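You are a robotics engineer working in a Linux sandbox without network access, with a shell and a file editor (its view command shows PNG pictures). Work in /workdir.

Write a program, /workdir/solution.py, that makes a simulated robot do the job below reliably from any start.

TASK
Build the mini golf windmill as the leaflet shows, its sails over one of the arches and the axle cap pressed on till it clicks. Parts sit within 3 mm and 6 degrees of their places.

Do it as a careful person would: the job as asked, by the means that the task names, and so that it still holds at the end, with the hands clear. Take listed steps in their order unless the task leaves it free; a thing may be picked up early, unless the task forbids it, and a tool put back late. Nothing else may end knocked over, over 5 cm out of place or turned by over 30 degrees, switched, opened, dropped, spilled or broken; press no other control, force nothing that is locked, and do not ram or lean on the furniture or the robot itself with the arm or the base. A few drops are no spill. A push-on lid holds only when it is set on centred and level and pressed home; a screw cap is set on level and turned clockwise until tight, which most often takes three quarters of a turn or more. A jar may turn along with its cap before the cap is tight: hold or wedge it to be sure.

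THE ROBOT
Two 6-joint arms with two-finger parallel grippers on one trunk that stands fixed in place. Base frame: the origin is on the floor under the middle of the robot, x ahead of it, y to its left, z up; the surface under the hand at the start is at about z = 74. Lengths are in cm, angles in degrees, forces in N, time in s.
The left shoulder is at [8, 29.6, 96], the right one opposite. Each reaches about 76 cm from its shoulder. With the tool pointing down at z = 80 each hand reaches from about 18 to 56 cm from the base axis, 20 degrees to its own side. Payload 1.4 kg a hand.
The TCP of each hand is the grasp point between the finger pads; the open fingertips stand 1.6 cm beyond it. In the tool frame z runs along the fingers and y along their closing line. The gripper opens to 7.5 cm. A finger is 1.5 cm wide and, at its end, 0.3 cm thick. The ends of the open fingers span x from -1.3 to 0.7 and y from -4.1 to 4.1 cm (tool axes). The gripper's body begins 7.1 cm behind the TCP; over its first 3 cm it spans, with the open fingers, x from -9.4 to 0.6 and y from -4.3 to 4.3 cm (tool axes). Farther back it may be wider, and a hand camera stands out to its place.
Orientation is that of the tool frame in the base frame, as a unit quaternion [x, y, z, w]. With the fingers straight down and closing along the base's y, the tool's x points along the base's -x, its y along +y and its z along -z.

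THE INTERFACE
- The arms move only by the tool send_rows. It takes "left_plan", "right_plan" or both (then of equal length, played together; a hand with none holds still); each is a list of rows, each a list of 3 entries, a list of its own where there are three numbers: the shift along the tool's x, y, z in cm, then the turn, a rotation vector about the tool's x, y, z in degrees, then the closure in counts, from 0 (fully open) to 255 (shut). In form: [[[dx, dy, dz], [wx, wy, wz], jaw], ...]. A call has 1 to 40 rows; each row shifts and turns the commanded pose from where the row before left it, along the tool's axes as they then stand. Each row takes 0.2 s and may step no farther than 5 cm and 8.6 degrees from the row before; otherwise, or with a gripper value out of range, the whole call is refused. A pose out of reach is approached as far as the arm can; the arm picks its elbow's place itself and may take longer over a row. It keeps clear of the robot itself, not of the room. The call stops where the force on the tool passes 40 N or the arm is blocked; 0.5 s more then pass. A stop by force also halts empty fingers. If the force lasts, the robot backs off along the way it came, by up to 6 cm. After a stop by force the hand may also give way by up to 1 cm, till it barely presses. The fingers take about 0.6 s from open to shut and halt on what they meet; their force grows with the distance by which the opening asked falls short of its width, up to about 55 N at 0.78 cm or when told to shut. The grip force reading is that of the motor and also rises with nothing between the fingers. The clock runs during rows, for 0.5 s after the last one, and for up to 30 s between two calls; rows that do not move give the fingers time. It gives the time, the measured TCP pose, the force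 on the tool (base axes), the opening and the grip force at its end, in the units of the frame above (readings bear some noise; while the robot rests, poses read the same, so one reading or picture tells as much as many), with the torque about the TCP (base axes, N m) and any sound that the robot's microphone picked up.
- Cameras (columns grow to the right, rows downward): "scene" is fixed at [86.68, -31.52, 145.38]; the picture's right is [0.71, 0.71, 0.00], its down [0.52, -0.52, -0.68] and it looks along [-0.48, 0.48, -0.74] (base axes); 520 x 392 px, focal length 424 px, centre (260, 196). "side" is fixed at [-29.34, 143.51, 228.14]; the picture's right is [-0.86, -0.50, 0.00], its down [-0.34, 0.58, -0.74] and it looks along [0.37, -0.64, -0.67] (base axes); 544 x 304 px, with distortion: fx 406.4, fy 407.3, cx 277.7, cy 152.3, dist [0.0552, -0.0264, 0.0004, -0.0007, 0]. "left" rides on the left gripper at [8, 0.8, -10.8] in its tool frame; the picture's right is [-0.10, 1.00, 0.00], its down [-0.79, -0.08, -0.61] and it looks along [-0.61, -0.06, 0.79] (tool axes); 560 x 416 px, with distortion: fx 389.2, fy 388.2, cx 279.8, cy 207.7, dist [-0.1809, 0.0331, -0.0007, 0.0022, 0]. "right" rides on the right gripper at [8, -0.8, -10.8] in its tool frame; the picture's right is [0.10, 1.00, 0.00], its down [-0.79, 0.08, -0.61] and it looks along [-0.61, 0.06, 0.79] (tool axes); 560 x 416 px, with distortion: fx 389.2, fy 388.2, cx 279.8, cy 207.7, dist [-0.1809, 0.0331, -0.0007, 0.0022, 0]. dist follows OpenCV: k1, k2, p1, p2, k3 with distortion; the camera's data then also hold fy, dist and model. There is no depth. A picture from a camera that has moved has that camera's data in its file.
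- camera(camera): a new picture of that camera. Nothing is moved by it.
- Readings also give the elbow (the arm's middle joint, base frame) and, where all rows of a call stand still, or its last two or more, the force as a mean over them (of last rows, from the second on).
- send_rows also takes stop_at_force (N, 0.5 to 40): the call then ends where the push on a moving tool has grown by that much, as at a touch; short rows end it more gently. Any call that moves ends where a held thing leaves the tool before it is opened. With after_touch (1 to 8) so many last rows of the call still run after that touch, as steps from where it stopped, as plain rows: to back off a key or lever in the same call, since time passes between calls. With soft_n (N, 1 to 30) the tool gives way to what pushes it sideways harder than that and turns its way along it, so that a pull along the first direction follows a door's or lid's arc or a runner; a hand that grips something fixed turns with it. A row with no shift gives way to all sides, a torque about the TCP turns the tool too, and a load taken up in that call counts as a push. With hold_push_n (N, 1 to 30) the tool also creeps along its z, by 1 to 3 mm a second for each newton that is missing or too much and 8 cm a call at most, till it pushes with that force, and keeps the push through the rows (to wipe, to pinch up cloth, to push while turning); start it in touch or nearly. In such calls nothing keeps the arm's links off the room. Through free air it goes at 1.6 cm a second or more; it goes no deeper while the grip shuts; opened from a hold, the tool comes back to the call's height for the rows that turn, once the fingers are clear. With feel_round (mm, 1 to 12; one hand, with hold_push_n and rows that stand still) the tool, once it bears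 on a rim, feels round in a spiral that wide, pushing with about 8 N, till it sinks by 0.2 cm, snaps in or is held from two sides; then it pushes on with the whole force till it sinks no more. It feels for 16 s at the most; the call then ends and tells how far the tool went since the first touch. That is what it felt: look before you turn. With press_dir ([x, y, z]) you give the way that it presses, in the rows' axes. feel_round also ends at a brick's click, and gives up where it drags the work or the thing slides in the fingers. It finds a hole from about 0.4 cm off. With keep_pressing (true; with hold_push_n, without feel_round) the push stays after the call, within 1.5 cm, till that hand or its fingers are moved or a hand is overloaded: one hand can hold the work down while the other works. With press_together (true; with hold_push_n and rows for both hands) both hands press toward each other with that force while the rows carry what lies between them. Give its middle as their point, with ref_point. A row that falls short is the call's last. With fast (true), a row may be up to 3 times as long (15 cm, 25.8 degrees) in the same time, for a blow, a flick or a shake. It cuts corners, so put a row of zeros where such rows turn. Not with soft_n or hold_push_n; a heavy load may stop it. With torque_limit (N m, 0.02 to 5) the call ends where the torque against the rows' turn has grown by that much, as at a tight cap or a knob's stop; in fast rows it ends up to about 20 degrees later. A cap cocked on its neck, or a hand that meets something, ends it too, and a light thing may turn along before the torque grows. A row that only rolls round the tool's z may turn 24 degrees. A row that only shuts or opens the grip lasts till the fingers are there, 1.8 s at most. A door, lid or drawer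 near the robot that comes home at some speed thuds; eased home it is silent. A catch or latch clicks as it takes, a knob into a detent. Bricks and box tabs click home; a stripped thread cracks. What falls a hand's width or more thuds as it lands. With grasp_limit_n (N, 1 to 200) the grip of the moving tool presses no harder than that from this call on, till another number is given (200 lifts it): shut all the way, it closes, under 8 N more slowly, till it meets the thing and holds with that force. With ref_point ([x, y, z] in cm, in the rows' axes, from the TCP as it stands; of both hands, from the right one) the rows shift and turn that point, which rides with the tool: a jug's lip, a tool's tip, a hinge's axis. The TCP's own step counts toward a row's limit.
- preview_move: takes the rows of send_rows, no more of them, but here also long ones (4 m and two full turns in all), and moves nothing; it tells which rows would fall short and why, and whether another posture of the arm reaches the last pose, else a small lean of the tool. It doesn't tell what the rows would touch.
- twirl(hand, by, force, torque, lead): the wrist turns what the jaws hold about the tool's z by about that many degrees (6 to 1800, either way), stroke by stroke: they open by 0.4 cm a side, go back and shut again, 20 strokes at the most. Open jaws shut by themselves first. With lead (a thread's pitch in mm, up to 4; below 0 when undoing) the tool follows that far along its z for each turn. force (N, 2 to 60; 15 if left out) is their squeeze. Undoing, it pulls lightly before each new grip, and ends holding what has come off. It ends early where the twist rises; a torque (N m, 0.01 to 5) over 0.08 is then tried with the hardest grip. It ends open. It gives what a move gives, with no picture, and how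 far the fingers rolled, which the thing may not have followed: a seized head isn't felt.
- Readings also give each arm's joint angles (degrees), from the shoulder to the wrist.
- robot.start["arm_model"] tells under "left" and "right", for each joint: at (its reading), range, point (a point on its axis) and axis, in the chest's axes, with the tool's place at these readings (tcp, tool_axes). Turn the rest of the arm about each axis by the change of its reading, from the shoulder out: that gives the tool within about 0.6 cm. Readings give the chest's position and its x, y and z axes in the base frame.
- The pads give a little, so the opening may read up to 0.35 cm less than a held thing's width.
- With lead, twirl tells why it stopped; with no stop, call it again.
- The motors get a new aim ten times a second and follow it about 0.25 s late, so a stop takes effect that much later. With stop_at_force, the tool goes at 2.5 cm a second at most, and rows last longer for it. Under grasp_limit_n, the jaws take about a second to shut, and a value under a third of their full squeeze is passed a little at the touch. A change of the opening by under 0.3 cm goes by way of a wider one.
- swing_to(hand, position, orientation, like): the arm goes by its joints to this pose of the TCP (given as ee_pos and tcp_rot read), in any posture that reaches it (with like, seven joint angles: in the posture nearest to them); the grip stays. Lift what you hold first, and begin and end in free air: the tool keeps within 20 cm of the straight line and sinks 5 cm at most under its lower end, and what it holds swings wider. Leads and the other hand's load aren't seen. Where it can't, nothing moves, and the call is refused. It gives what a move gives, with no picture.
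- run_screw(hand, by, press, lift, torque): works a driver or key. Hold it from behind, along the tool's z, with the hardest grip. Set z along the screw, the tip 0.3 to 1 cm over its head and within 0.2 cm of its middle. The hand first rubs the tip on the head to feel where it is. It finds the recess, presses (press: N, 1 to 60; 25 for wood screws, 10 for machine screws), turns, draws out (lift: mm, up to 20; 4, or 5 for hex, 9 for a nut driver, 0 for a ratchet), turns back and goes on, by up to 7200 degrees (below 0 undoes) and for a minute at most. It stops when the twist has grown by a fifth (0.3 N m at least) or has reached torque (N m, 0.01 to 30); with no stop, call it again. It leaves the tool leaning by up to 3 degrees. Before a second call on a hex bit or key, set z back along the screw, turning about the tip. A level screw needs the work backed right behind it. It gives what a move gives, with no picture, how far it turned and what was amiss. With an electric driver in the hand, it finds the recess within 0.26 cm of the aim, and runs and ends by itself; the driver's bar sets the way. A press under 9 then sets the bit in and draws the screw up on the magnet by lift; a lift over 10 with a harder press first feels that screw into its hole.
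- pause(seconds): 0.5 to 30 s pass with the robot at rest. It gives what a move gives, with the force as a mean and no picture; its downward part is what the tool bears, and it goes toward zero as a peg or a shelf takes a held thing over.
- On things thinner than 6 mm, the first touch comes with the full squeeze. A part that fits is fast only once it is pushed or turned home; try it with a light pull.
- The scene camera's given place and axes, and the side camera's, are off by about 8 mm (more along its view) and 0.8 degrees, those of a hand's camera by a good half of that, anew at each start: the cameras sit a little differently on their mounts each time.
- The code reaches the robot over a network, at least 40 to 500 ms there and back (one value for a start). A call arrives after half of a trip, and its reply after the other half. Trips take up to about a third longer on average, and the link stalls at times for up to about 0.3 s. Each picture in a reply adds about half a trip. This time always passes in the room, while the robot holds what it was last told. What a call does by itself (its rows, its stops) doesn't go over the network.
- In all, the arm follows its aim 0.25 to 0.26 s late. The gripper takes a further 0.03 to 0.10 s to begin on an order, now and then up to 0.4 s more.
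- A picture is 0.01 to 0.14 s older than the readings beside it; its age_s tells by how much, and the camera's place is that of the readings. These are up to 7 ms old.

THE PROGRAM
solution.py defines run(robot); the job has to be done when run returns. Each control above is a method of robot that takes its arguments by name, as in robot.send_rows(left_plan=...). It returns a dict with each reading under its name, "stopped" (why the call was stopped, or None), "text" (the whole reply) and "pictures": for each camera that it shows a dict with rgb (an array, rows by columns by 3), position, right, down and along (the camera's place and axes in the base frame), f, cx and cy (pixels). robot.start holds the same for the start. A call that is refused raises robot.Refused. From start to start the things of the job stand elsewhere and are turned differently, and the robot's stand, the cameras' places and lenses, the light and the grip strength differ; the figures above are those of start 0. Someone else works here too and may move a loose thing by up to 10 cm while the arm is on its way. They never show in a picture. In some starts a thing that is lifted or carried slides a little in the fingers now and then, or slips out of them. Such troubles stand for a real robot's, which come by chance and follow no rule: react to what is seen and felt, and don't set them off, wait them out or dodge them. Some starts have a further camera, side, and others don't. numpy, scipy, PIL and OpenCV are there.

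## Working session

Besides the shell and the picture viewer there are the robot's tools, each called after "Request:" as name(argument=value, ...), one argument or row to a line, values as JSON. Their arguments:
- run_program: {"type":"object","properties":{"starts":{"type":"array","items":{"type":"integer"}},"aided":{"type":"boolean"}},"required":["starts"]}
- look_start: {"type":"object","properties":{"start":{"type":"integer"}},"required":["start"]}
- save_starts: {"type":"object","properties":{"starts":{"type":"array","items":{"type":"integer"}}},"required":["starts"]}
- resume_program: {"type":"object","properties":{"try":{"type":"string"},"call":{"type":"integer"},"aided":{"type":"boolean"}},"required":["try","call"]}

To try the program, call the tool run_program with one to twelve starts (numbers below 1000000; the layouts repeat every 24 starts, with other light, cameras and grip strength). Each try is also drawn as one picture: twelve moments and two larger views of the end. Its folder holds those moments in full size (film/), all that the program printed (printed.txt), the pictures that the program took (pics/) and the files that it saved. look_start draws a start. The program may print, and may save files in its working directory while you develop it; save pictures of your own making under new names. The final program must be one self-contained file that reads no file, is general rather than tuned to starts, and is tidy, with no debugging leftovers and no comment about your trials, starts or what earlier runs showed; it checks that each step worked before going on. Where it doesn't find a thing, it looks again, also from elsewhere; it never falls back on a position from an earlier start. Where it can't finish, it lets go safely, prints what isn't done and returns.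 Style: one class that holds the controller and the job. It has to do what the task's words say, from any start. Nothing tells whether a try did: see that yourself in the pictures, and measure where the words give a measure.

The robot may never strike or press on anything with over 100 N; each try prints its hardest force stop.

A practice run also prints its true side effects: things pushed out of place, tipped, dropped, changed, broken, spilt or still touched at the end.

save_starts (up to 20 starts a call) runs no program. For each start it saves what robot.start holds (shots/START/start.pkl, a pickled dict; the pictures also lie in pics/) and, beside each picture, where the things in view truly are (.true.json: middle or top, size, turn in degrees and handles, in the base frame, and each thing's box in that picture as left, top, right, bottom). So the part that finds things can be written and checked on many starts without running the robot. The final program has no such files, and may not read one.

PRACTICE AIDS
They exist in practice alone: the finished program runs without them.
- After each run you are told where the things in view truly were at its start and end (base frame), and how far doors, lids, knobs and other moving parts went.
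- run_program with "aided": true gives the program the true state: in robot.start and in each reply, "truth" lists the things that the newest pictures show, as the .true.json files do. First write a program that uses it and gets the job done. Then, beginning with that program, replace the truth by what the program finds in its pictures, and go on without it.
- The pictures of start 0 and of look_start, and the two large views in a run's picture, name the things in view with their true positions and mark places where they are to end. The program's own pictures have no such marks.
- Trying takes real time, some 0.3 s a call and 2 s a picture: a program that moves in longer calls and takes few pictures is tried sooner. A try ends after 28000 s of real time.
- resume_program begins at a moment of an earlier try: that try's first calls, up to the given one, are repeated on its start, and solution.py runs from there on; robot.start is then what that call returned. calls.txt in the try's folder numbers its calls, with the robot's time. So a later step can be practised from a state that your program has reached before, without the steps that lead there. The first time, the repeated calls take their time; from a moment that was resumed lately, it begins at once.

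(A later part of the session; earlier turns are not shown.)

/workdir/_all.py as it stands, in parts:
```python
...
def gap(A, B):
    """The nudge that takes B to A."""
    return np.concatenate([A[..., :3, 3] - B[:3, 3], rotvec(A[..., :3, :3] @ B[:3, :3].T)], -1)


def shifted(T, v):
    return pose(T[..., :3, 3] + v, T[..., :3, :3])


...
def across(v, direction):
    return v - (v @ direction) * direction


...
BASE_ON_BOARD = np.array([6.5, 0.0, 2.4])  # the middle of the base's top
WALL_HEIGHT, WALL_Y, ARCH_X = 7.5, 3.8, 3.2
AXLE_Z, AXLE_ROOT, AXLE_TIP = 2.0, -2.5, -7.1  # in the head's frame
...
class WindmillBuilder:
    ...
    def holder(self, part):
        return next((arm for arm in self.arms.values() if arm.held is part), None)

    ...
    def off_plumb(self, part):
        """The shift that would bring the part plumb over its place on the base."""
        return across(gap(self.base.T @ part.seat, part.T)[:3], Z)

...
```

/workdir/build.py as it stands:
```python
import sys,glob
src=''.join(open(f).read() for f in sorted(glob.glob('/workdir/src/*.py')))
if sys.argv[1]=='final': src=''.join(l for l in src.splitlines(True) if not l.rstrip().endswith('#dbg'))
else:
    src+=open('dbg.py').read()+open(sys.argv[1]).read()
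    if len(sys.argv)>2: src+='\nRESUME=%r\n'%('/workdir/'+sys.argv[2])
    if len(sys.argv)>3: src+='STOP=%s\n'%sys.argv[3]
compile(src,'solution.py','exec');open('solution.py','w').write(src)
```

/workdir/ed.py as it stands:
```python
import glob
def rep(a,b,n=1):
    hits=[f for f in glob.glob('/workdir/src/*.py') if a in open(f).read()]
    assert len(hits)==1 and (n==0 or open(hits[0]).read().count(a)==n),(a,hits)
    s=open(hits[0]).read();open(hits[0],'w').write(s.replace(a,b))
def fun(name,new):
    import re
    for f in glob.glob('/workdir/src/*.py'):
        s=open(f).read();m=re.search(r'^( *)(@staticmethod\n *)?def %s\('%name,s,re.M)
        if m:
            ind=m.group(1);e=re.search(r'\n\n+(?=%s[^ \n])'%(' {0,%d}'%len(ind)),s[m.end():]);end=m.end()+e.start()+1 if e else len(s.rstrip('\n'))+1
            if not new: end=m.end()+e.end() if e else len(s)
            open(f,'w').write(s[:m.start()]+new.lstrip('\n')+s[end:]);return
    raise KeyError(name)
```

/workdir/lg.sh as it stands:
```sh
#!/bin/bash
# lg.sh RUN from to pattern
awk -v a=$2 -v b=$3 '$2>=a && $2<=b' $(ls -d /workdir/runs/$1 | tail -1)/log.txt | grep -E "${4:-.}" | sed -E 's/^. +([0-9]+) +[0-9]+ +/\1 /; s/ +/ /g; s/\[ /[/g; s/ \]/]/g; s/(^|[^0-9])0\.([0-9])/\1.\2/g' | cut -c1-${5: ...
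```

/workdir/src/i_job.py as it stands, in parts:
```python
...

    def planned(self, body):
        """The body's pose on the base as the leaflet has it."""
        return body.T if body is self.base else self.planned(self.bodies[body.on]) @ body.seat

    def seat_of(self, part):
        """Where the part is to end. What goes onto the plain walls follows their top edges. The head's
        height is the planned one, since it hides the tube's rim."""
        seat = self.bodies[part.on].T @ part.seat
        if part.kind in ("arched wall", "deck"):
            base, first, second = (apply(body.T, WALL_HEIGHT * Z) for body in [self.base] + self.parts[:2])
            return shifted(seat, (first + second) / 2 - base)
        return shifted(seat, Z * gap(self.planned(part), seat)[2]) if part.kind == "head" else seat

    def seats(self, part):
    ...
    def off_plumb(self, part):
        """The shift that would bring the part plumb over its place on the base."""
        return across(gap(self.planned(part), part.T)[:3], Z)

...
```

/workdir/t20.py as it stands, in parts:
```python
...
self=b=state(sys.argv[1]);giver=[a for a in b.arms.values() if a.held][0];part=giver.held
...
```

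```bash
cd /workdir && cat > e1.py <<'E'
from ed import *
rep('''    def planned(self, body):
        """The body's pose on the base as the leaflet has it."""
        return body.T if body is self.base else self.planned(self.bodies[body.on]) @ body.seat

''','')
rep('''        """Where the part is to end. What goes onto the plain walls follows their top edges. The head's
        height is the planned one, since it hides the tube's rim."""''','''        """Where the part is to end. What goes onto the plain walls follows their top edges. The head's
        height is counted from the base, since it hides the tube's rim."""''')
rep('''        return shifted(seat, Z * gap(self.planned(part), seat)[2]) if part.kind == "head" else seat
''','''        if part.kind == "head":
            seat[2, 3] = self.base.T[2, 3] + TOWER_HEIGHT
        return seat
''')
rep('return across(gap(self.planned(part), part.T)[:3], Z)','return across(gap(self.base.T @ part.seat, part.T)[:3], Z)')
rep('WALL_HEIGHT, WALL_Y, ARCH_X = 7.5, 3.8, 3.2','WALL_HEIGHT, TOWER_HEIGHT, WALL_Y, ARCH_X = 7.5, 17.1, 3.8, 3.2  # in the base\'s frame')
E
python3 e1.py; diff <(cat old/src_1940/*.py) <(cat src/*.py); ./lg.sh 056_start271 0 9999 'TROUBLE|RESULT' 200; grep -n "no free way" runs/056_start271/log.txt | head -2
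```

```text
278c278
< WALL_HEIGHT, WALL_Y, ARCH_X = 7.5, 3.8, 3.2
---
> WALL_HEIGHT, TOWER_HEIGHT, WALL_Y, ARCH_X = 7.5, 17.1, 3.8, 3.2  # in the base's frame
1602c1602
<         built = [body for body in self.bodies.values() if body.done]
---
>         built = [self.base] + [part for i, part in enumerate(self.parts) if any(p.done for p in self.parts[i:])]
1611c1611
<             before, trial = body.T, self.try_pose(body, views, body.T, spread(0.3, 2))
---
>             before, trial = body.T, self.try_pose(body, views, body.T, spread([0.3, 0.3, 0.1], 2))
1643c1643,1644
<         """Where the part is to end. What goes onto the plain walls follows their top edges."""
---
>         """Where the part is to end. What goes onto the plain walls follows their top edges. The head's
>         height is counted from the base, since it hides the tube's rim."""
1647a1649,1650
>         if part.kind == "head":
>             seat[2, 3] = self.base.T[2, 3] + TOWER_HEIGHT
2171a2175,2176
>             self.inspect()
>         if not self.next_part() and not all(part.done for part in self.parts):  # look again before giving up
277 RESULT first plain wall [.01 .06 .33] 
282 TROUBLE the left arm has no free way
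363 RESULT second plain wall [-.03 .07 .71] 
466 RESULT first arched wall [.03 .11 1.05] 
582 RESULT second arched wall [0. .05 .4] 
692 RESULT deck [.01 .05 .25] 
770 RESULT tube [-0. .04 .3] 
849 RESULT head [-.01 .05 .69] 
937 RESULT spacer [.06 .09 .26] 
1021 RESULT sail cross [.07 .08 .47] 
1138 RESULT cap [.01 .03 1.04] 
500:1  282    40 TROUBLE the left arm has no free way
```

```bash
cd /workdir && cat > e1.py <<'E'
from ed import *
rep('''        built = [self.base] + [part for i, part in enumerate(self.parts) if any(p.done for p in self.parts[i:])]
''','''        built = [self.base] + [part for i, part in enumerate(self.parts)
                               if any(later.done for later in self.parts[i:]) and not self.holder(part)]
''')
E
python3 e1.py; ./lg.sh 056_start271 40 290 'TROUBLE|RESULT|RETRY|BARRED|MEET|plan |travel|PREVIEW|observer|measure' 170 | head -80
```

```text
42 travel right 1.8 1 7 [19.7 31.83 96.5 37.23 34.41 -68.81] [.83 -22.08 15.42]
46 travel right 1.8 1 19 [-10. -5. 100. 62. 0. 0.] [-13.54 -29.18 28.33]
50 plan first plain wall left 1.38 = .05 + 1.33 best .03 1.33 [4. 0. 6.4] [-.64 0. -.77]
50 plan first plain wall right 6.75 = .86 + 5.89 best .86 .14 [0. 0. 6.2] [.87 0. -.5]
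52 travel left 1.8 1 14 [-25.9 30.93 94.26 18.23 -15.98 -20.44] [3.44 17. 13.93]
72 travel left 1.8 1 10 [-46.38 64.62 36.59 49.1 -26.92 -38.77] [1.95 -3.77 12.38]
74 travel right 1.8 1 19 [-6.7 42.94 75.68 58.72 -41.39 -86.84] [2.91 -21.58 12.33]
75 observer right [-.16 -.92 .35] side [.03 1. -0.]
78 measure first plain wall .99/173 .96/293 [.11 -.08 2.67 .13 -.36 -1.67] slid [-.24 -.02 .25 .4 -.7 .62] on [6.5 -.03 2.43] 
85 measure first plain wall .99/171 .94/288 [.12 .03 1.75 .14 .26 -.63] slid [.01 -.05 -0. .61 .06 .22] on [6.49 -.03 2.44] 
99 measure first plain wall .99/174 .96/265 [.05 .06 1.32 .95 -.29 -.01] slid [-.07 .01 0. -.15 -.48 -.1] on [6.49 -.02 2.44] 
103 BARRED first plain wall [1.04 .11 .6]
107 measure first plain wall .99/170 .94/264 [.02 -.23 1.13 .04 -.82 -.18] slid [-.01 -.02 -.01 -.05 -.11 .04] on [6.51 -.01 2.43] 
107 RETRY first plain wall 1.1 [1.13 .23 .84]
112 travel right 1.8 1 3 [-3.65 42.72 77.18 54.96 -40.26 -82.17] [3.15 -19.49 11.91]
113 observer right [-.17 -.92 .36] side [-.51 .86 .03]
116 measure first plain wall .97/180 .97/308 [-.13 .17 2.56 1.16 .4 .24] slid [.02 .03 .01 -.23 .18 -.14] on [6.5 -.04 2.44] 
120 measure first plain wall .97/178 .93/308 [-.16 .22 1.56 .54 -.15 -.02] slid [.01 -.02 .01 .26 0. .12] on [6.51 -.02 2.43] 
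144 measure first plain wall 1.00/180 .92/280 [.03 .09 1.38 .18 -.8 .01] slid [-.08 .01 0. .01 -.38 -.04] on [6.51 -.02 2.43] 
149 measure first plain wall .99/180 .92/279 [.04 .08 1.38 .17 -.76 .02] slid [-.01 .03 .01 -.02 .05 -.06] on [6.51 -.03 2.43] 
156 BARRED first plain wall [.94 .27 .89]
160 measure first plain wall 1.00/179 .94/273 [.09 -.28 1.13 -.23 -.87 -.24] slid [.02 -.04 -.01 .1 -.18 .04] on [6.52 -0. 2.42] 
160 RETRY first plain wall 1.1 [1.13 .29 .93]
170 measure first plain wall .99/181 .95/303 [.13 -.14 2.55 -.38 -.95 .17] slid [.02 .02 .01 -.26 .17 -.07] on [6.51 -.03 2.43] 
178 measure first plain wall .96/179 .90/314 [-.29 .42 1.64 .9 .44 -.22] slid [-.01 -.01 -.02 .44 -.04 .18] on [6.51 -.01 2.43] 
185 measure first plain wall .99/180 .94/275 [.08 .06 1.3 .48 -.18 -.09] slid [-.04 .01 .02 -.11 -.22 -.08] on [6.5 -.03 2.43] 
206 measure first plain wall .99/180 .91/282 [.07 -.09 1.44 .31 -.9 -.22] slid [-.04 -0. -.01 -.06 -.35 -.01] on [6.51 -.01 2.43] 
210 BARRED first plain wall [1.02 .04 .42]
214 measure first plain wall .98/179 .92/276 [-.08 -.24 1.12 .1 -.29 -.38] slid [0. -.02 -0. 0. -.03 0.] on [6.52 -0. 2.42] 
214 RETRY first plain wall 1.1 [1.12 .25 .49]
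221 travel right 1.8 1 3 [-3.04 42.21 76.53 55.68 -38.81 -82.19] [3.21 -19.42 12.36]
222 observer right [-.15 -.91 .38] side [.3 .86 -.42]
225 measure first plain wall .97/181 .94/315 [.47 -.64 3.07 -.83 -1.55 -.09] slid [0. .03 -.02 -.21 -.05 -.01] on [6.51 -.02 2.44] 
231 measure first plain wall .99/186 .92/308 [-.26 .61 1.41 1.52 .7 .09] slid [.01 -.02 .04 .1 .08 .06] on [6.52 -.02 2.43] 
254 measure first plain wall .98/180 .94/298 [.24 -.23 1.76 -.35 -.91 -.6] slid [-.2 -.08 0. .55 -1.28 .24] on [6.52 -0. 2.43] 
261 measure first plain wall .99/182 .95/287 [.13 -.03 .97 -.2 -.99 -.84] slid [-.01 -.01 .02 .19 -.22 .12] on [6.52 -.01 2.43] 
264 BARRED first plain wall [-.25 .24 .85]
268 measure first plain wall .96/183 .94/314 [.1 -.04 .23 .35 -.51 -.24] slid [-.11 -.01 -.01 -.03 -.52 -.09] on [6.5 .03 2.42] 
272 measure first plain wall .99/181 .94/314 [.05 -.02 .03 .43 -.34 -.17] slid [.02 .02 0. -.07 .08 -.12] on [6.51 .02 2.42] 
277 RESULT first plain wall [.01 .06 .33] 
280 plan second plain wall left .36 = .05 + .31 best .02 .31 [0. 0. 6.2] [.64 0. -.77]
280 plan second plain wall right inf = inf + 5.93 best inf .26 [0. 0. 6.2] [.87 0. .5]
281 travel right 1.8 1 19 [-10. -5. 100. 62. 0. 0.] [-13.57 -29.19 28.44]
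282 TROUBLE the left arm has no free way
287 travel left 1.2 2 27 [10. -5. 100. 62. 0. 0.] [-13.62 41.11 28.51]
290 travel left 1.8 1 12 [-21.31 26.29 87.48 47.62 -5.26 -83.61] [-1.27 16.66 18.35]
```

```bash
cd /workdir && python3 build.py final && awk 'length>112' solution.py; grep -nE "dbg|self\.log|self\.save|pickle|open\(" solution.py | grep -v "self.open\|def open"; grep -c "^class " solution.py; wc solution.py; python3 -m pyflakes solution.py 2>&1 | head; cp -r src old/src_2015; cp solution.py old/final_2015.py
```

```text
1
  2216  14266 115678 solution.py
python3.13: No module named pyflakes
```

Request:
run_program(
  starts=[288,289,291,292,293,295,296,297,300,302,303,306],
)

```text
start 288: the program ran to its end; ended at 1042 s after 956 calls; force stops 0; side effects: none; picture: runs/057_start288/film.png
truly, at the start (base frame, cm): plain mill wall middle [57.0, 32.0, 80.0], turned 0.0 degrees; arched mill wall middle [38.5, 29.0, 78.7], turned -90.0 degrees; plain mill wall middle [57.0, 26.0, 80.0], turned 0.0 degrees; arched mill wall middle [44.5, 29.0, 78.7], turned -90.0 degrees; mill deck middle [58.0, -10.5, 76.0], turned -90.0 degrees; tower tube middle [32.1, 30.2, 78.8], turned -145.0 degrees; mill head middle [39.2, 10.5, 78.9], turned -90.0 degrees; cork spacer middle [29.3, 22.8, 74.8], turned 83.0 degrees; sail cross middle [41.7, -12.0, 75.5], turned -84.0 degrees; yellow axle cap middle [36.2, 0.1, 75.2], turned -117.0 degrees; red t-shirt middle [45.2, -33.0, 76.2], its own corners (two of the hem, then the upper outer ends) [[40.1, -35.3, 74.3], [45.6, -32.4, 74.2], [48.4, -39.2, 74.1], [40.8, -21.5, 74.1]], the middle of its top edge [49.7, -29.5, 74.2], 22% lying open; windmill work board middle [49.0, 9.0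, 75.5], turned -90.0 degrees; green long-sleeved shirt middle [48.1, 50.1, 76.6], its own corners (two of the hem, then the upper outer ends) [[43.5, 49.5, 74.3], [43.0, 53.9, 74.1], [50.6, 56.2, 75.6], [56.0, 46.5, 74.4]], the middle of its top edge [51.4, 59.9, 74.2], 17% lying open; windmill base middle [55.5, 9.0, 75.5], turned -90.0 degrees
truly, at the end (base frame, cm): plain mill wall middle [55.6, 12.8, 80.2], turned 0.0 degrees; arched mill wall middle [52.3, 9.0, 80.1], turned -90.0 degrees; plain mill wall middle [55.6, 5.2, 80.2], turned 0.0 degrees; arched mill wall middle [58.7, 9.0, 80.1], turned -90.0 degrees; mill deck middle [55.7, 9.0, 85.3], turned -90.0 degrees; tower tube middle [55.7, 9.0, 89.0], turned -172.0 degrees; mill head middle [53.4, 9.0, 95.3], turned -90.0 degrees; cork spacer middle [52.4, 9.0, 95.4], turned 90.0 degrees; sail cross middle [50.7, 9.0, 95.4], turned 90.0 degrees; yellow axle cap middle [48.9, 9.0, 95.5], turned -90.0 degrees; red t-shirt middle [45.2, -33.0, 76.2], its own corners (two of the hem, then the upper outer ends) [[40.1, -35.3, 74.3], [45.6, -32.4, 74.2], [48.4, -39.2, 74.1], [40.8, -21.5, 74.1]], the middle of its top edge [49.7, -29.5, 74.2], 22% lying open; green long-sleeved shirt middle [48.1, 50.1, 76.6], its own corners (two of the hem, then the upper outer ends) [[43.5, 49.5, 74.3], [43.0, 53.9, 74.1], [50.6, 56.2, 75.6], [56.0, 46.5, 74.4]], the middle of its top edge [51.4, 59.9, 74.2], 17% lying open; windmill work board middle [49.0, 9.0, 75.5], turned -90.0 degrees; windmill base middle [55.5, 9.0, 75.5], turned -90.0 degrees; folded t-shirt middle [71.1, -30.0, 77.1], turned -89.0 degrees; folded t-shirt middle [71.0, -30.8, 75.0], turned -91.0 degrees
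The windmill is built.

start 289: the program ran to its end; ended at 987 s after 966 calls; force stops 0; side effects: none; picture: runs/057_start289/film.png
truly, at the start (base frame, cm): plain mill wall middle [47.0, 12.0, 80.0], turned 0.0 degrees; arched mill wall middle [28.5, 9.0, 78.7], turned -90.0 degrees; plain mill wall middle [47.0, 6.0, 80.0], turned 0.0 degrees; arched mill wall middle [34.5, 9.0, 78.7], turned -90.0 degrees; mill deck middle [48.0, -30.5, 76.0], turned -90.0 degrees; tower tube middle [31.4, -2.3, 79.1], turned 89.0 degrees; mill head middle [29.2, -9.5, 78.9], turned -90.0 degrees; cork spacer middle [32.1, -17.8, 75.4], turned 10.0 degrees; sail cross middle [32.5, -30.0, 75.5], turned -90.0 degrees; yellow axle cap middle [24.2, -4.1, 75.2], turned 98.0 degrees; green long-sleeved shirt middle [38.1, 30.1, 76.6], its own corners (two of the hem, then the upper outer ends) [[33.5, 29.5, 74.3], [33.0, 33.9, 74.1], [40.6, 36.2, 75.6], [46.0, 26.5, 74.4]], the middle of its top edge [41.4, 39.9, 74.2], 17% lying open; windmill base middle [45.5, -11.0, 75.5], turned -90.0 degrees; windmill work board middle [39.0, -11.0, 75.5], turned -90.0 degrees; red t-shirt middle [35.2, -53.0, 76.2], its own corners (two of the hem, then the upper outer ends) [[30.1, -55.4, 74.3], [35.6, -52.4, 74.2], [38.4, -59.2, 74.1], [30.8, -41.5, 74.1]], the middle of its top edge [39.7, -49.5, 74.2], 22% lying open; windmill leaflet middle [68.6, -15.5, 87.3], turned -99.0 degrees
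truly, at the end (base frame, cm): plain mill wall middle [45.6, -7.2, 80.2], turned 0.0 degrees; arched mill wall middle [42.4, -11.1, 80.1], turned -90.0 degrees; plain mill wall middle [45.6, -14.8, 80.2], turned 0.0 degrees; arched mill wall middle [48.8, -11.0, 80.1], turned -90.0 degrees; mill deck middle [45.7, -11.0, 85.3], turned -90.0 degrees; tower tube middle [45.7, -11.1, 89.0], turned 24.0 degrees; mill head middle [43.3, -11.0, 95.3], turned -91.0 degrees; cork spacer middle [42.3, -11.0, 95.4], turned -91.0 degrees; sail cross middle [40.6, -11.0, 95.4], turned 89.0 degrees; yellow axle cap middle [38.9, -10.9, 95.5], turned 89.0 degrees; green long-sleeved shirt middle [38.1, 30.1, 76.6], its own corners (two of the hem, then the upper outer ends) [[33.5, 29.5, 74.3], [33.0, 33.9, 74.1], [40.6, 36.2, 75.6], [46.0, 26.5, 74.4]], the middle of its top edge [41.4, 39.9, 74.2], 17% lying open; red t-shirt middle [35.2, -53.0, 76.2], its own corners (two of the hem, then the upper outer ends) [[30.1, -55.4, 74.3], [35.6, -52.4, 74.2], [38.4, -59.2, 74.1], [30.8, -41.5, 74.1]], the middle of its top edge [39.7, -49.5, 74.2], 22% lying open; windmill base middle [45.5, -11.0, 75.5], turned -90.0 degrees; folded t-shirt middle [61.1, -50.0, 77.1], turned -89.0 degrees; folded t-shirt middle [61.0, -50.9, 75.0], turned -91.0 degrees; windmill work board middle [39.0, -11.0, 75.5], turned -90.0 degrees
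The windmill is built.

start 291: the program ran to its end; ended at 1051 s after 1066 calls; force stops 0; side effects: none; picture: runs/057_start291/film.png
truly, at the start (base frame, cm): plain mill wall middle [52.0, 27.0, 80.0], turned 0.0 degrees; arched mill wall middle [33.5, 24.0, 78.7], turned -90.0 degrees; plain mill wall middle [52.0, 21.0, 80.0], turned 0.0 degrees; arched mill wall middle [39.5, 24.0, 78.7], turned -90.0 degrees; mill deck middle [53.0, -15.5, 76.0], turned -90.0 degrees; tower tube middle [32.9, 37.5, 78.5], turned 59.0 degrees; mill head middle [34.2, 5.5, 78.9], turned -90.0 degrees; cork spacer middle [25.6, -2.3, 74.8], turned 162.0 degrees; sail cross middle [33.2, -16.8, 75.5], turned -2.0 degrees; yellow axle cap middle [35.1, 12.5, 75.2], turned 2.0 degrees; windmill work board middle [44.0, 4.0, 75.5], turned -90.0 degrees; windmill base middle [50.5, 4.0, 75.5], turned -90.0 degrees; green long-sleeved shirt middle [43.1, 45.1, 76.6], its own corners (two of the hem, then the upper outer ends) [[38.5, 44.5, 74.3], [38.0, 48.9, 74.1], [45.6, 51.2, 75.6], [51.0, 41.5, 74.4]], the middle of its top edge [46.4, 54.9, 74.2], 17% lying open; red t-shirt middle [40.2, -38.0, 76.2], its own corners (two of the hem, then the upper outer ends) [[35.1, -40.4, 74.3], [40.6, -37.4, 74.2], [43.4, -44.2, 74.1], [35.8, -26.5, 74.1]], the middle of its top edge [44.7, -34.5, 74.2], 22% lying open; windmill leaflet middle [71.6, -0.8, 87.3], turned -93.0 degrees
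truly, at the end (base frame, cm): plain mill wall middle [50.6, 7.7, 80.2], turned 0.0 degrees; arched mill wall middle [47.4, 3.9, 80.1], turned -90.0 degrees; plain mill wall middle [50.6, 0.1, 80.2], turned 0.0 degrees; arched mill wall middle [53.8, 3.9, 80.1], turned -90.0 degrees; mill deck middle [50.7, 3.9, 85.3], turned -90.0 degrees; tower tube middle [50.6, 3.9, 89.0], turned -62.0 degrees; mill head middle [48.3, 3.9, 95.3], turned -90.0 degrees; cork spacer middle [47.3, 3.9, 95.4], turned 89.0 degrees; sail cross middle [45.5, 4.0, 95.4], turned -92.0 degrees; yellow axle cap middle [43.9, 4.0, 95.5], turned 90.0 degrees; red t-shirt middle [40.2, -38.0, 76.2], its own corners (two of the hem, then the upper outer ends) [[35.1, -40.4, 74.3], [40.6, -37.4, 74.2], [43.4, -44.2, 74.1], [35.8, -26.5, 74.1]], the middle of its top edge [44.7, -34.5, 74.2], 22% lying open; green long-sleeved shirt middle [43.1, 45.1, 76.6], its own corners (two of the hem, then the upper outer ends) [[38.5, 44.5, 74.3], [38.0, 48.9, 74.1], [45.6, 51.2, 75.6], [51.0, 41.5, 74.4]], the middle of its top edge [46.4, 54.9, 74.2], 17% lying open; windmill work board middle [44.0, 4.0, 75.5], turned -90.0 degrees; folded t-shirt middle [66.1, -35.0, 77.1], turned -89.0 degrees; folded t-shirt middle [66.0, -35.9, 75.0], turned -91.0 degrees; windmill base middle [50.5, 4.0, 75.5], turned -90.0 degrees
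Setback: the spacer hasn't gone onto the axle
The windmill is built.

start 292: the program ran to its end; ended at 1226 s after 1103 calls; force stops 0; side effects: none; picture: runs/057_start292/film.png
truly, at the start (base frame, cm): plain mill wall middle [57.0, 27.0, 80.0], turned 0.0 degrees; arched mill wall middle [38.5, 24.0, 78.7], turned -90.0 degrees; plain mill wall middle [57.0, 21.0, 80.0], turned 0.0 degrees; arched mill wall middle [44.5, 24.0, 78.7], turned -90.0 degrees; mill deck middle [58.0, -15.5, 76.0], turned -90.0 degrees; tower tube middle [40.5, 13.5, 79.1], turned -90.0 degrees; mill head middle [39.2, 5.5, 78.9], turned -90.0 degrees; cork spacer middle [33.6, -2.1, 75.3], turned -39.0 degrees; sail cross middle [42.5, -15.0, 75.5], turned -90.0 degrees; yellow axle cap middle [34.4, 19.2, 75.2], turned -161.0 degrees; windmill work board middle [49.0, 4.0, 75.5], turned -90.0 degrees; red t-shirt middle [45.2, -38.0, 76.2], its own corners (two of the hem, then the upper outer ends) [[40.1, -40.4, 74.3], [45.6, -37.4, 74.2], [48.4, -44.2, 74.1], [40.8, -26.5, 74.1]], the middle of its top edge [49.7, -34.5, 74.2], 22% lying open; windmill base middle [55.5, 4.0, 75.5], turned -90.0 degrees; green long-sleeved shirt middle [48.1, 45.1, 76.6], its own corners (two of the hem, then the upper outer ends) [[43.5, 44.5, 74.3], [43.0, 48.9, 74.1], [50.6, 51.2, 75.6], [56.0, 41.5, 74.4]], the middle of its top edge [51.4, 54.9, 74.2], 17% lying open
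truly, at the end (base frame, cm): plain mill wall middle [55.6, 7.8, 80.2], turned 0.0 degrees; arched mill wall middle [52.3, 4.0, 80.1], turned -90.0 degrees; plain mill wall middle [55.5, 0.2, 80.2], turned 0.0 degrees; arched mill wall middle [58.7, 4.0, 80.1], turned -91.0 degrees; mill deck middle [55.6, 4.0, 85.3], turned -90.0 degrees; tower tube middle [55.6, 4.0, 89.0], turned -45.0 degrees; mill head middle [53.4, 4.0, 95.3], turned -90.0 degrees; cork spacer middle [52.4, 4.0, 95.4], turned -90.0 degrees; sail cross middle [50.6, 4.0, 95.4], turned 90.0 degrees; yellow axle cap middle [48.9, 4.0, 95.5], turned 90.0 degrees; red t-shirt middle [45.2, -38.0, 76.2], its own corners (two of the hem, then the upper outer ends) [[40.1, -40.4, 74.3], [45.6, -37.4, 74.2], [48.4, -44.2, 74.1], [40.8, -26.5, 74.1]], the middle of its top edge [49.7, -34.5, 74.2], 22% lying open; green long-sleeved shirt middle [48.1, 45.1, 76.6], its own corners (two of the hem, then the upper outer ends) [[43.5, 44.5, 74.3], [43.0, 48.9, 74.1], [50.6, 51.2, 75.6], [56.0, 41.5, 74.4]], the middle of its top edge [51.4, 54.9, 74.2], 17% lying open; windmill work board middle [49.0, 4.0, 75.5], turned -90.0 degrees; folded t-shirt middle [71.1, -35.0, 77.1], turned -89.0 degrees; folded t-shirt middle [71.0, -35.9, 75.0], turned -91.0 degrees
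The windmill is built.

start 293: the program ran to its end; ended at 1212 s after 1101 calls; force stops 0; side effects: none; picture: runs/057_start293/film.png
truly, at the start (base frame, cm): plain mill wall middle [47.0, 27.0, 80.0], turned 0.0 degrees; arched mill wall middle [28.5, 24.0, 78.7], turned -90.0 degrees; plain mill wall middle [47.0, 21.0, 80.0], turned 0.0 degrees; arched mill wall middle [34.5, 24.0, 78.7], turned -90.0 degrees; mill deck middle [48.0, -15.5, 76.0], turned -90.0 degrees; tower tube middle [21.8, 13.4, 78.8], turned -55.0 degrees; mill head middle [29.2, 5.5, 78.9], turned -90.0 degrees; cork spacer middle [32.2, 11.7, 75.4], turned 148.0 degrees; sail cross middle [32.5, -15.0, 75.5], turned -90.0 degrees; yellow axle cap middle [20.7, -0.1, 74.6], turned -94.0 degrees; windmill work board middle [39.0, 4.0, 75.5], turned -90.0 degrees; windmill base middle [45.5, 4.0, 75.5], turned -90.0 degrees; red t-shirt middle [35.2, -38.0, 76.2], its own corners (two of the hem, then the upper outer ends) [[30.1, -40.4, 74.3], [35.6, -37.4, 74.2], [38.4, -44.2, 74.1], [30.8, -26.5, 74.1]], the middle of its top edge [39.7, -34.5, 74.2], 22% lying open; green long-sleeved shirt middle [38.1, 45.1, 76.6], its own corners (two of the hem, then the upper outer ends) [[33.5, 44.5, 74.3], [33.0, 48.9, 74.1], [40.6, 51.2, 75.6], [46.0, 41.5, 74.4]], the middle of its top edge [41.4, 54.9, 74.2], 17% lying open; windmill leaflet middle [67.5, 5.1, 87.3], turned -93.0 degrees; folded t-shirt middle [61.1, -35.0, 77.1], turned -89.0 degrees
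truly, at the end (base frame, cm): plain mill wall middle [45.6, 7.8, 80.2], turned 0.0 degrees; arched mill wall middle [42.3, 3.9, 80.1], turned -90.0 degrees; plain mill wall middle [45.6, 0.2, 80.2], turned 0.0 degrees; arched mill wall middle [48.7, 3.9, 80.1], turned -90.0 degrees; mill deck middle [45.7, 3.9, 85.3], turned -90.0 degrees; tower tube middle [45.7, 3.9, 89.0], turned 4.0 degrees; mill head middle [43.4, 3.9, 95.3], turned -90.0 degrees; cork spacer middle [42.4, 3.9, 95.4], turned 90.0 degrees; sail cross middle [40.6, 3.9, 95.4], turned 90.0 degrees; yellow axle cap middle [38.9, 3.9, 95.5], turned -90.0 degrees; red t-shirt middle [35.2, -38.0, 76.2], its own corners (two of the hem, then the upper outer ends) [[30.1, -40.4, 74.3], [35.6, -37.4, 74.2], [38.4, -44.2, 74.1], [30.8, -26.5, 74.1]], the middle of its top edge [39.7, -34.5, 74.2], 22% lying open; green long-sleeved shirt middle [38.1, 45.1, 76.6], its own corners (two of the hem, then the upper outer ends) [[33.5, 44.5, 74.3], [33.0, 48.9, 74.1], [40.6, 51.2, 75.6], [46.0, 41.5, 74.4]], the middle of its top edge [41.4, 54.9, 74.2], 17% lying open; folded t-shirt middle [61.1, -35.0, 77.1], turned -89.0 degrees; windmill work board middle [39.0, 4.0, 75.5], turned -90.0 degrees; folded t-shirt middle [61.0, -35.9, 75.0], turned -91.0 degrees; windmill base middle [45.5, 4.0, 75.5], turned -90.0 degrees
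Setback: the fingers met something on their way to the cap
The windmill is built.

start 295: the program ran to its end; ended at 982 s after 924 calls; force stops 0; side effects: none; picture: runs/057_start295/film.png
truly, at the start (base frame, cm): plain mill wall middle [57.0, 17.0, 80.0], turned 0.0 degrees; arched mill wall middle [38.5, 14.0, 78.7], turned -90.0 degrees; plain mill wall middle [57.0, 11.0, 80.0], turned 0.0 degrees; arched mill wall middle [44.5, 14.0, 78.7], turned -90.0 degrees; mill deck middle [58.0, -25.5, 76.0], turned -90.0 degrees; tower tube middle [37.0, -10.7, 79.1], turned 2.0 degrees; mill head middle [39.2, -4.5, 78.9], turned -90.0 degrees; cork spacer middle [43.8, -11.5, 75.4], turned -161.0 degrees; sail cross middle [42.5, -25.0, 75.5], turned -90.0 degrees; yellow axle cap middle [31.6, -29.7, 74.6], turned -83.0 degrees; windmill work board middle [49.0, -6.0, 75.5], turned -90.0 degrees; windmill base middle [55.5, -6.0, 75.5], turned -90.0 degrees; green long-sleeved shirt middle [48.1, 35.1, 76.6], its own corners (two of the hem, then the upper outer ends) [[43.5, 34.5, 74.3], [43.0, 38.9, 74.1], [50.6, 41.2, 75.6], [56.0, 31.5, 74.4]], the middle of its top edge [51.4, 44.9, 74.2], 17% lying open; red t-shirt middle [45.2, -48.0, 76.2], its own corners (two of the hem, then the upper outer ends) [[40.1, -50.4, 74.3], [45.6, -47.4, 74.2], [48.4, -54.2, 74.1], [40.8, -36.5, 74.1]], the middle of its top edge [49.7, -44.5, 74.2], 22% lying open
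truly, at the end (base frame, cm): plain mill wall middle [55.5, -2.2, 80.2], turned -1.0 degrees; arched mill wall middle [52.3, -6.0, 80.1], turned -90.0 degrees; plain mill wall middle [55.5, -9.8, 80.2], turned -1.0 degrees; arched mill wall middle [58.7, -6.1, 80.1], turned -90.0 degrees; mill deck middle [55.5, -6.0, 85.3], turned -91.0 degrees; tower tube middle [55.4, -6.0, 89.0], turned -59.0 degrees; mill head middle [53.1, -6.0, 95.3], turned -91.0 degrees; cork spacer middle [52.1, -6.0, 95.4], turned -91.0 degrees; sail cross middle [50.4, -6.0, 95.4], turned -91.0 degrees; yellow axle cap middle [48.7, -6.0, 95.5], turned -91.0 degrees; green long-sleeved shirt middle [48.1, 35.1, 76.6], its own corners (two of the hem, then the upper outer ends) [[43.5, 34.5, 74.3], [43.0, 38.9, 74.1], [50.6, 41.2, 75.6], [56.0, 31.5, 74.4]], the middle of its top edge [51.4, 44.9, 74.2], 17% lying open; red t-shirt middle [45.2, -48.0, 76.2], its own corners (two of the hem, then the upper outer ends) [[40.1, -50.4, 74.3], [45.6, -47.4, 74.2], [48.4, -54.2, 74.1], [40.8, -36.5, 74.1]], the middle of its top edge [49.7, -44.5, 74.2], 22% lying open; windmill base middle [55.5, -6.0, 75.5], turned -90.0 degrees
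The windmill is built.

start 296: the program ran to its end; ended at 1074 s after 997 calls; force stops 0; side effects: none; picture: runs/057_start296/film.png
truly, at the start (base frame, cm): plain mill wall middle [52.0, 17.0, 80.0], turned 0.0 degrees; arched mill wall middle [33.5, 14.0, 78.7], turned -90.0 degrees; plain mill wall middle [52.0, 11.0, 80.0], turned 0.0 degrees; arched mill wall middle [39.5, 14.0, 78.7], turned -90.0 degrees; mill deck middle [53.3, -26.3, 76.0], turned 83.0 degrees; tower tube middle [36.6, -11.8, 79.1], turned 153.0 degrees; mill head middle [34.2, -4.5, 78.9], turned -90.0 degrees; cork spacer middle [26.0, -1.6, 74.8], turned -92.0 degrees; sail cross middle [37.5, -25.0, 75.5], turned -90.0 degrees; yellow axle cap middle [25.6, 6.8, 74.6], turned -1.0 degrees; green long-sleeved shirt middle [43.1, 35.1, 76.6], its own corners (two of the hem, then the upper outer ends) [[38.5, 34.5, 74.3], [38.0, 38.9, 74.1], [45.6, 41.2, 75.6], [51.0, 31.5, 74.4]], the middle of its top edge [46.4, 44.9, 74.2], 17% lying open; windmill work board middle [44.0, -6.0, 75.5], turned -90.0 degrees; windmill base middle [50.5, -6.0, 75.5], turned -90.0 degrees; red t-shirt middle [40.2, -48.0, 76.2], its own corners (two of the hem, then the upper outer ends) [[35.1, -50.4, 74.3], [40.6, -47.4, 74.2], [43.4, -54.2, 74.1], [35.8, -36.5, 74.1]], the middle of its top edge [44.7, -44.5, 74.2], 22% lying open; windmill leaflet middle [71.6, -9.9, 87.3], turned -93.0 degrees
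truly, at the end (base frame, cm): plain mill wall middle [50.5, -2.2, 80.2], turned 0.0 degrees; arched mill wall middle [47.3, -6.0, 80.1], turned -90.0 degrees; plain mill wall middle [50.5, -9.8, 80.2], turned 0.0 degrees; arched mill wall middle [53.7, -6.0, 80.1], turned -90.0 degrees; mill deck middle [50.4, -5.9, 85.3], turned 90.0 degrees; tower tube middle [50.4, -5.9, 89.0], turned 81.0 degrees; mill head middle [48.1, -5.9, 95.3], turned -90.0 degrees; cork spacer middle [47.1, -5.9, 95.4], turned 90.0 degrees; sail cross middle [45.4, -5.9, 95.4], turned -90.0 degrees; yellow axle cap middle [43.7, -5.9, 95.5], turned 90.0 degrees; green long-sleeved shirt middle [43.1, 35.1, 76.6], its own corners (two of the hem, then the upper outer ends) [[38.5, 34.5, 74.3], [38.0, 38.9, 74.1], [45.6, 41.2, 75.6], [51.0, 31.5, 74.4]], the middle of its top edge [46.4, 44.9, 74.2], 17% lying open; red t-shirt middle [40.2, -48.0, 76.2], its own corners (two of the hem, then the upper outer ends) [[35.1, -50.4, 74.3], [40.6, -47.4, 74.2], [43.4, -54.2, 74.1], [35.8, -36.5, 74.1]], the middle of its top edge [44.7, -44.5, 74.2], 22% lying open; folded t-shirt middle [66.1, -45.0, 77.1], turned -89.0 degrees; folded t-shirt middle [66.0, -45.9, 75.0], turned -91.0 degrees; windmill base middle [50.5, -6.0, 75.5], turned -90.0 degrees
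The windmill is built.

start 297: the program ran to its end; ended at 987 s after 964 calls; force stops 0; side effects: none; picture: runs/057_start297/film.png
truly, at the start (base frame, cm): plain mill wall middle [52.0, 22.0, 80.0], turned 0.0 degrees; arched mill wall middle [33.5, 19.0, 78.7], turned -90.0 degrees; plain mill wall middle [52.0, 16.0, 80.0], turned 0.0 degrees; arched mill wall middle [39.5, 19.0, 78.7], turned -90.0 degrees; mill deck middle [53.0, -20.5, 76.0], turned -90.0 degrees; tower tube middle [35.5, 8.5, 79.1], turned -90.0 degrees; mill head middle [34.2, 0.5, 78.9], turned -90.0 degrees; cork spacer middle [26.8, -0.9, 74.8], turned 179.0 degrees; sail cross middle [34.7, -19.6, 75.5], turned -90.0 degrees; yellow axle cap middle [39.4, -7.4, 75.2], turned -135.0 degrees; red t-shirt middle [40.2, -43.0, 76.2], its own corners (two of the hem, then the upper outer ends) [[35.1, -45.4, 74.3], [40.6, -42.4, 74.2], [43.4, -49.2, 74.1], [35.8, -31.5, 74.1]], the middle of its top edge [44.7, -39.5, 74.2], 22% lying open; windmill work board middle [44.0, -1.0, 75.5], turned -90.0 degrees; windmill base middle [50.5, -1.0, 75.5], turned -90.0 degrees; green long-sleeved shirt middle [43.1, 40.1, 76.6], its own corners (two of the hem, then the upper outer ends) [[38.5, 39.5, 74.3], [38.0, 43.9, 74.1], [45.6, 46.2, 75.6], [51.0, 36.5, 74.4]], the middle of its top edge [46.4, 49.9, 74.2], 17% lying open
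truly, at the end (base frame, cm): plain mill wall middle [50.5, 2.8, 80.2], turned 0.0 degrees; arched mill wall middle [47.3, -1.0, 80.1], turned -90.0 degrees; plain mill wall middle [50.6, -4.8, 80.2], turned 0.0 degrees; arched mill wall middle [53.7, -1.0, 80.1], turned -90.0 degrees; mill deck middle [50.6, -1.0, 85.3], turned -90.0 degrees; tower tube middle [50.6, -1.0, 89.0], turned -143.0 degrees; mill head middle [48.4, -1.0, 95.3], turned -89.0 degrees; cork spacer middle [47.3, -1.0, 95.4], turned 91.0 degrees; sail cross middle [45.6, -1.1, 95.4], turned 91.0 degrees; yellow axle cap middle [43.9, -1.1, 95.5], turned 91.0 degrees; green long-sleeved shirt middle [43.1, 40.1, 76.6], its own corners (two of the hem, then the upper outer ends) [[38.5, 39.5, 74.3], [38.0, 43.9, 74.1], [45.6, 46.2, 75.6], [51.0, 36.5, 74.4]], the middle of its top edge [46.4, 49.9, 74.2], 17% lying open; red t-shirt middle [40.2, -43.0, 76.2], its own corners (two of the hem, then the upper outer ends) [[35.1, -45.4, 74.3], [40.6, -42.4, 74.2], [43.4, -49.2, 74.1], [35.8, -31.5, 74.1]], the middle of its top edge [44.7, -39.5, 74.2], 22% lying open; folded t-shirt middle [66.1, -40.0, 77.1], turned -89.0 degrees; folded t-shirt middle [66.0, -40.9, 75.0], turned -91.0 degrees; windmill work board middle [44.0, -1.0, 75.5], turned -90.0 degrees
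Setback: the deck isn't seen where it was
The windmill is built.

start 300: the program ran to its end; ended at 1106 s after 1000 calls; force stops 0; side effects: none; picture: runs/057_start300/film.png
truly, at the start (base frame, cm): plain mill wall middle [42.0, 32.0, 80.0], turned 0.0 degrees; arched mill wall middle [23.5, 29.0, 78.7], turned -90.0 degrees; plain mill wall middle [42.0, 26.0, 80.0], turned 0.0 degrees; arched mill wall middle [29.5, 29.0, 78.7], turned -90.0 degrees; mill deck middle [43.0, -10.5, 76.0], turned -90.0 degrees; tower tube middle [23.3, 17.8, 79.1], turned 51.0 degrees; mill head middle [24.2, 10.5, 78.9], turned -90.0 degrees; cork spacer middle [17.2, 17.1, 74.8], turned 174.0 degrees; sail cross middle [27.5, -10.0, 75.5], turned -90.0 degrees; yellow axle cap middle [20.2, 5.0, 75.2], turned 109.0 degrees; windmill work board middle [34.0, 9.0, 75.5], turned -90.0 degrees; windmill base middle [40.5, 9.0, 75.5], turned -90.0 degrees; windmill leaflet middle [63.9, 10.4, 87.3], turned -97.0 degrees; red t-shirt middle [30.2, -33.0, 76.2], its own corners (two of the hem, then the upper outer ends) [[25.1, -35.3, 74.3], [30.6, -32.4, 74.2], [33.4, -39.2, 74.1], [25.8, -21.5, 74.1]], the middle of its top edge [34.7, -29.5, 74.2], 22% lying open; green long-sleeved shirt middle [33.1, 50.1, 76.6], its own corners (two of the hem, then the upper outer ends) [[28.5, 49.5, 74.3], [28.0, 53.9, 74.1], [35.6, 56.2, 75.6], [41.0, 46.5, 74.4]], the middle of its top edge [36.4, 59.9, 74.2], 17% lying open; folded t-shirt middle [56.1, -30.0, 77.1], turned -89.0 degrees
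truly, at the end (base frame, cm): plain mill wall middle [40.6, 12.8, 80.2], turned 0.0 degrees; arched mill wall middle [37.3, 9.0, 80.1], turned -90.0 degrees; plain mill wall middle [40.6, 5.2, 80.2], turned 0.0 degrees; arched mill wall middle [43.7, 9.0, 80.1], turned -90.0 degrees; mill deck middle [40.6, 9.0, 85.3], turned -90.0 degrees; tower tube middle [40.7, 9.0, 89.0], turned -21.0 degrees; mill head middle [38.3, 9.0, 95.3], turned -89.0 degrees; cork spacer middle [37.3, 9.0, 95.4], turned 91.0 degrees; sail cross middle [35.6, 9.0, 95.4], turned -89.0 degrees; yellow axle cap middle [33.9, 8.9, 95.5], turned 91.0 degrees; red t-shirt middle [30.2, -33.0, 76.2], its own corners (two of the hem, then the upper outer ends) [[25.1, -35.3, 74.3], [30.6, -32.4, 74.2], [33.4, -39.2, 74.1], [25.8, -21.5, 74.1]], the middle of its top edge [34.7, -29.5, 74.2], 22% lying open; green long-sleeved shirt middle [33.1, 50.1, 76.6], its own corners (two of the hem, then the upper outer ends) [[28.5, 49.5, 74.3], [28.0, 53.9, 74.1], [35.6, 56.2, 75.6], [41.0, 46.5, 74.4]], the middle of its top edge [36.4, 59.9, 74.2], 17% lying open; folded t-shirt middle [56.1, -30.0, 77.1], turned -89.0 degrees; folded t-shirt middle [56.0, -30.8, 75.0], turned -91.0 degrees; windmill work board middle [34.0, 9.0, 75.5], turned -90.0 degrees; windmill base middle [40.5, 9.0, 75.5], turned -90.0 degrees
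The windmill is built.

start 302: the program ran to its end; ended at 1147 s after 919 calls; force stops 0; side effects: none; picture: runs/057_start302/film.png
truly, at the start (base frame, cm): plain mill wall middle [47.0, 17.0, 80.0], turned 0.0 degrees; arched mill wall middle [28.5, 14.0, 78.7], turned -90.0 degrees; plain mill wall middle [47.0, 11.0, 80.0], turned 0.0 degrees; arched mill wall middle [34.5, 14.0, 78.7], turned -90.0 degrees; mill deck middle [48.0, -25.5, 76.0], turned -90.0 degrees; tower tube middle [30.5, 3.5, 79.1], turned -90.0 degrees; mill head middle [29.2, -4.5, 78.9], turned -90.0 degrees; cork spacer middle [20.7, -4.1, 74.8], turned 171.0 degrees; sail cross middle [32.5, -25.0, 75.5], turned -90.0 degrees; yellow axle cap middle [21.5, 2.5, 74.6], turned -154.0 degrees; green long-sleeved shirt middle [38.1, 35.1, 76.6], its own corners (two of the hem, then the upper outer ends) [[33.5, 34.5, 74.3], [33.0, 38.9, 74.1], [40.6, 41.2, 75.6], [46.0, 31.5, 74.4]], the middle of its top edge [41.4, 44.9, 74.2], 17% lying open; windmill base middle [45.5, -6.0, 75.5], turned -90.0 degrees; red t-shirt middle [35.2, -48.0, 76.2], its own corners (two of the hem, then the upper outer ends) [[30.1, -50.4, 74.3], [35.6, -47.4, 74.2], [38.4, -54.2, 74.1], [30.8, -36.5, 74.1]], the middle of its top edge [39.7, -44.5, 74.2], 22% lying open; windmill work board middle [39.0, -6.0, 75.5], turned -90.0 degrees; folded t-shirt middle [61.1, -45.0, 77.1], turned -89.0 degrees
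truly, at the end (base frame, cm): plain mill wall middle [45.6, -2.2, 80.2], turned 0.0 degrees; arched mill wall middle [42.3, -6.0, 80.1], turned -90.0 degrees; plain mill wall middle [45.6, -9.8, 80.2], turned 0.0 degrees; arched mill wall middle [48.7, -6.0, 80.1], turned -90.0 degrees; mill deck middle [45.7, -6.0, 85.3], turned -90.0 degrees; tower tube middle [45.7, -6.0, 89.0], turned -149.0 degrees; mill head middle [43.4, -6.0, 95.3], turned -89.0 degrees; cork spacer middle [42.3, -6.0, 95.4], turned -89.0 degrees; sail cross middle [40.6, -6.0, 95.4], turned -89.0 degrees; yellow axle cap middle [38.9, -6.1, 95.5], turned -89.0 degrees; green long-sleeved shirt middle [38.1, 35.1, 76.6], its own corners (two of the hem, then the upper outer ends) [[33.5, 34.5, 74.3], [33.0, 38.9, 74.1], [40.6, 41.2, 75.6], [46.0, 31.5, 74.4]], the middle of its top edge [41.4, 44.9, 74.2], 17% lying open; red t-shirt middle [35.2, -48.0, 76.2], its own corners (two of the hem, then the upper outer ends) [[30.1, -50.4, 74.3], [35.6, -47.4, 74.2], [38.4, -54.2, 74.1], [30.8, -36.5, 74.1]], the middle of its top edge [39.7, -44.5, 74.2], 22% lying open; folded t-shirt middle [61.1, -45.0, 77.1], turned -89.0 degrees; folded t-shirt middle [61.0, -45.9, 75.0], turned -91.0 degrees; windmill base middle [45.5, -6.0, 75.5], turned -90.0 degrees
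The windmill is built.

start 303: the program ran to its end; ended at 1095 s after 1008 calls; force stops 0; side effects: none; picture: runs/057_start303/film.png
truly, at the start (base frame, cm): plain mill wall middle [52.0, 12.0, 80.0], turned 0.0 degrees; arched mill wall middle [33.5, 9.0, 78.7], turned -90.0 degrees; plain mill wall middle [52.0, 6.0, 80.0], turned 0.0 degrees; arched mill wall middle [39.5, 9.0, 78.7], turned -90.0 degrees; mill deck middle [53.0, -30.5, 76.0], turned -90.0 degrees; tower tube middle [29.4, -2.9, 79.1], turned 179.0 degrees; mill head middle [34.2, -9.5, 78.9], turned -90.0 degrees; cork spacer middle [36.3, -17.6, 75.4], turned 50.0 degrees; sail cross middle [37.5, -30.0, 75.5], turned -90.0 degrees; yellow axle cap middle [40.8, -3.2, 75.2], turned 94.0 degrees; green long-sleeved shirt middle [43.1, 30.1, 76.6], its own corners (two of the hem, then the upper outer ends) [[38.5, 29.5, 74.3], [38.0, 33.9, 74.1], [45.6, 36.2, 75.6], [51.0, 26.5, 74.4]], the middle of its top edge [46.4, 39.9, 74.2], 17% lying open; windmill work board middle [44.0, -11.0, 75.5], turned -90.0 degrees; windmill base middle [50.5, -11.0, 75.5], turned -90.0 degrees
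truly, at the end (base frame, cm): plain mill wall middle [50.6, -7.2, 80.2], turned 0.0 degrees; arched mill wall middle [47.4, -11.0, 80.1], turned -90.0 degrees; plain mill wall middle [50.6, -14.8, 80.2], turned 0.0 degrees; arched mill wall middle [53.7, -11.0, 80.1], turned -90.0 degrees; mill deck middle [50.6, -11.0, 85.3], turned -90.0 degrees; tower tube middle [50.7, -11.0, 89.0], turned 90.0 degrees; mill head middle [48.3, -11.0, 95.3], turned -89.0 degrees; cork spacer middle [47.3, -11.0, 95.4], turned 90.0 degrees; sail cross middle [45.6, -11.0, 95.4], turned 90.0 degrees; yellow axle cap middle [43.9, -11.1, 95.5], turned 91.0 degrees; green long-sleeved shirt middle [43.1, 30.1, 76.6], its own corners (two of the hem, then the upper outer ends) [[38.5, 29.5, 74.3], [38.0, 33.9, 74.1], [45.6, 36.2, 75.6], [51.0, 26.5, 74.4]], the middle of its top edge [46.4, 39.9, 74.2], 17% lying open; red t-shirt middle [40.2, -53.0, 76.2], its own corners (two of the hem, then the upper outer ends) [[35.1, -55.4, 74.3], [40.6, -52.4, 74.2], [43.4, -59.2, 74.1], [35.8, -41.5, 74.1]], the middle of its top edge [44.7, -49.5, 74.2], 22% lying open; windmill base middle [50.5, -11.0, 75.5], turned -90.0 degrees; windmill work board middle [44.0, -11.0, 75.5], turned -90.0 degrees; folded t-shirt middle [66.1, -50.0, 77.1], turned -89.0 degrees; folded t-shirt middle [66.0, -50.9, 75.0], turned -91.0 degrees
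The windmill is built.

start 306: the program ran to its end; ended at 1366 s after 969 calls; force stops 0; side effects: none; picture: runs/057_start306/film.png
truly, at the start (base frame, cm): plain mill wall middle [47.0, 32.0, 80.0], turned 0.0 degrees; arched mill wall middle [28.5, 29.0, 78.7], turned -90.0 degrees; plain mill wall middle [47.0, 26.0, 80.0], turned 0.0 degrees; arched mill wall middle [34.5, 29.0, 78.7], turned -90.0 degrees; mill deck middle [48.0, -10.5, 76.0], turned -90.0 degrees; tower tube middle [33.7, 3.7, 79.1], turned 84.0 degrees; mill head middle [29.2, 10.5, 78.9], turned -90.0 degrees; cork spacer middle [20.7, 10.8, 74.8], turned -109.0 degrees; sail cross middle [32.5, -10.0, 75.5], turned -90.0 degrees; yellow axle cap middle [21.2, -3.6, 74.6], turned 30.0 degrees; windmill work board middle [39.0, 9.0, 75.5], turned -90.0 degrees; windmill base middle [45.5, 9.0, 75.5], turned -90.0 degrees; green long-sleeved shirt middle [38.1, 50.1, 76.6], its own corners (two of the hem, then the upper outer ends) [[33.5, 49.5, 74.3], [33.0, 53.9, 74.1], [40.6, 56.2, 75.6], [46.0, 46.5, 74.4]], the middle of its top edge [41.4, 59.9, 74.2], 17% lying open; red t-shirt middle [35.2, -33.0, 76.2], its own corners (two of the hem, then the upper outer ends) [[30.1, -35.4, 74.3], [35.6, -32.4, 74.2], [38.4, -39.2, 74.1], [30.8, -21.5, 74.1]], the middle of its top edge [39.7, -29.5, 74.2], 22% lying open; windmill leaflet middle [67.8, 12.2, 87.3], turned -88.0 degrees
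truly, at the end (base frame, cm): plain mill wall middle [45.6, 12.8, 80.2], turned 0.0 degrees; arched mill wall middle [42.4, 9.0, 80.1], turned -90.0 degrees; plain mill wall middle [45.6, 5.2, 80.2], turned 0.0 degrees; arched mill wall middle [48.8, 8.9, 80.1], turned -90.0 degrees; mill deck middle [45.7, 9.0, 85.3], turned -90.0 degrees; tower tube middle [45.7, 9.0, 89.0], turned 133.0 degrees; mill head middle [43.4, 9.0, 95.3], turned -92.0 degrees; cork spacer middle [42.4, 9.0, 95.4], turned -92.0 degrees; sail cross middle [40.6, 9.1, 95.4], turned 88.0 degrees; yellow axle cap middle [38.9, 9.1, 95.5], turned -92.0 degrees; red t-shirt middle [35.2, -33.0, 76.2], its own corners (two of the hem, then the upper outer ends) [[30.1, -35.4, 74.3], [35.6, -32.4, 74.2], [38.4, -39.2, 74.1], [30.8, -21.5, 74.1]], the middle of its top edge [39.7, -29.5, 74.2], 22% lying open; green long-sleeved shirt middle [38.1, 50.1, 76.6], its own corners (two of the hem, then the upper outer ends) [[33.5, 49.5, 74.3], [33.0, 53.9, 74.1], [40.6, 56.2, 75.6], [46.0, 46.5, 74.4]], the middle of its top edge [41.4, 59.9, 74.2], 17% lying open; windmill work board middle [39.0, 9.0, 75.5], turned -90.0 degrees; folded t-shirt middle [61.1, -30.0, 77.1], turned -89.0 degrees; folded t-shirt middle [61.0, -30.9, 75.0], turned -91.0 degrees; windmill base middle [45.5, 9.0, 75.5], turned -90.0 degrees
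The windmill is built.
```

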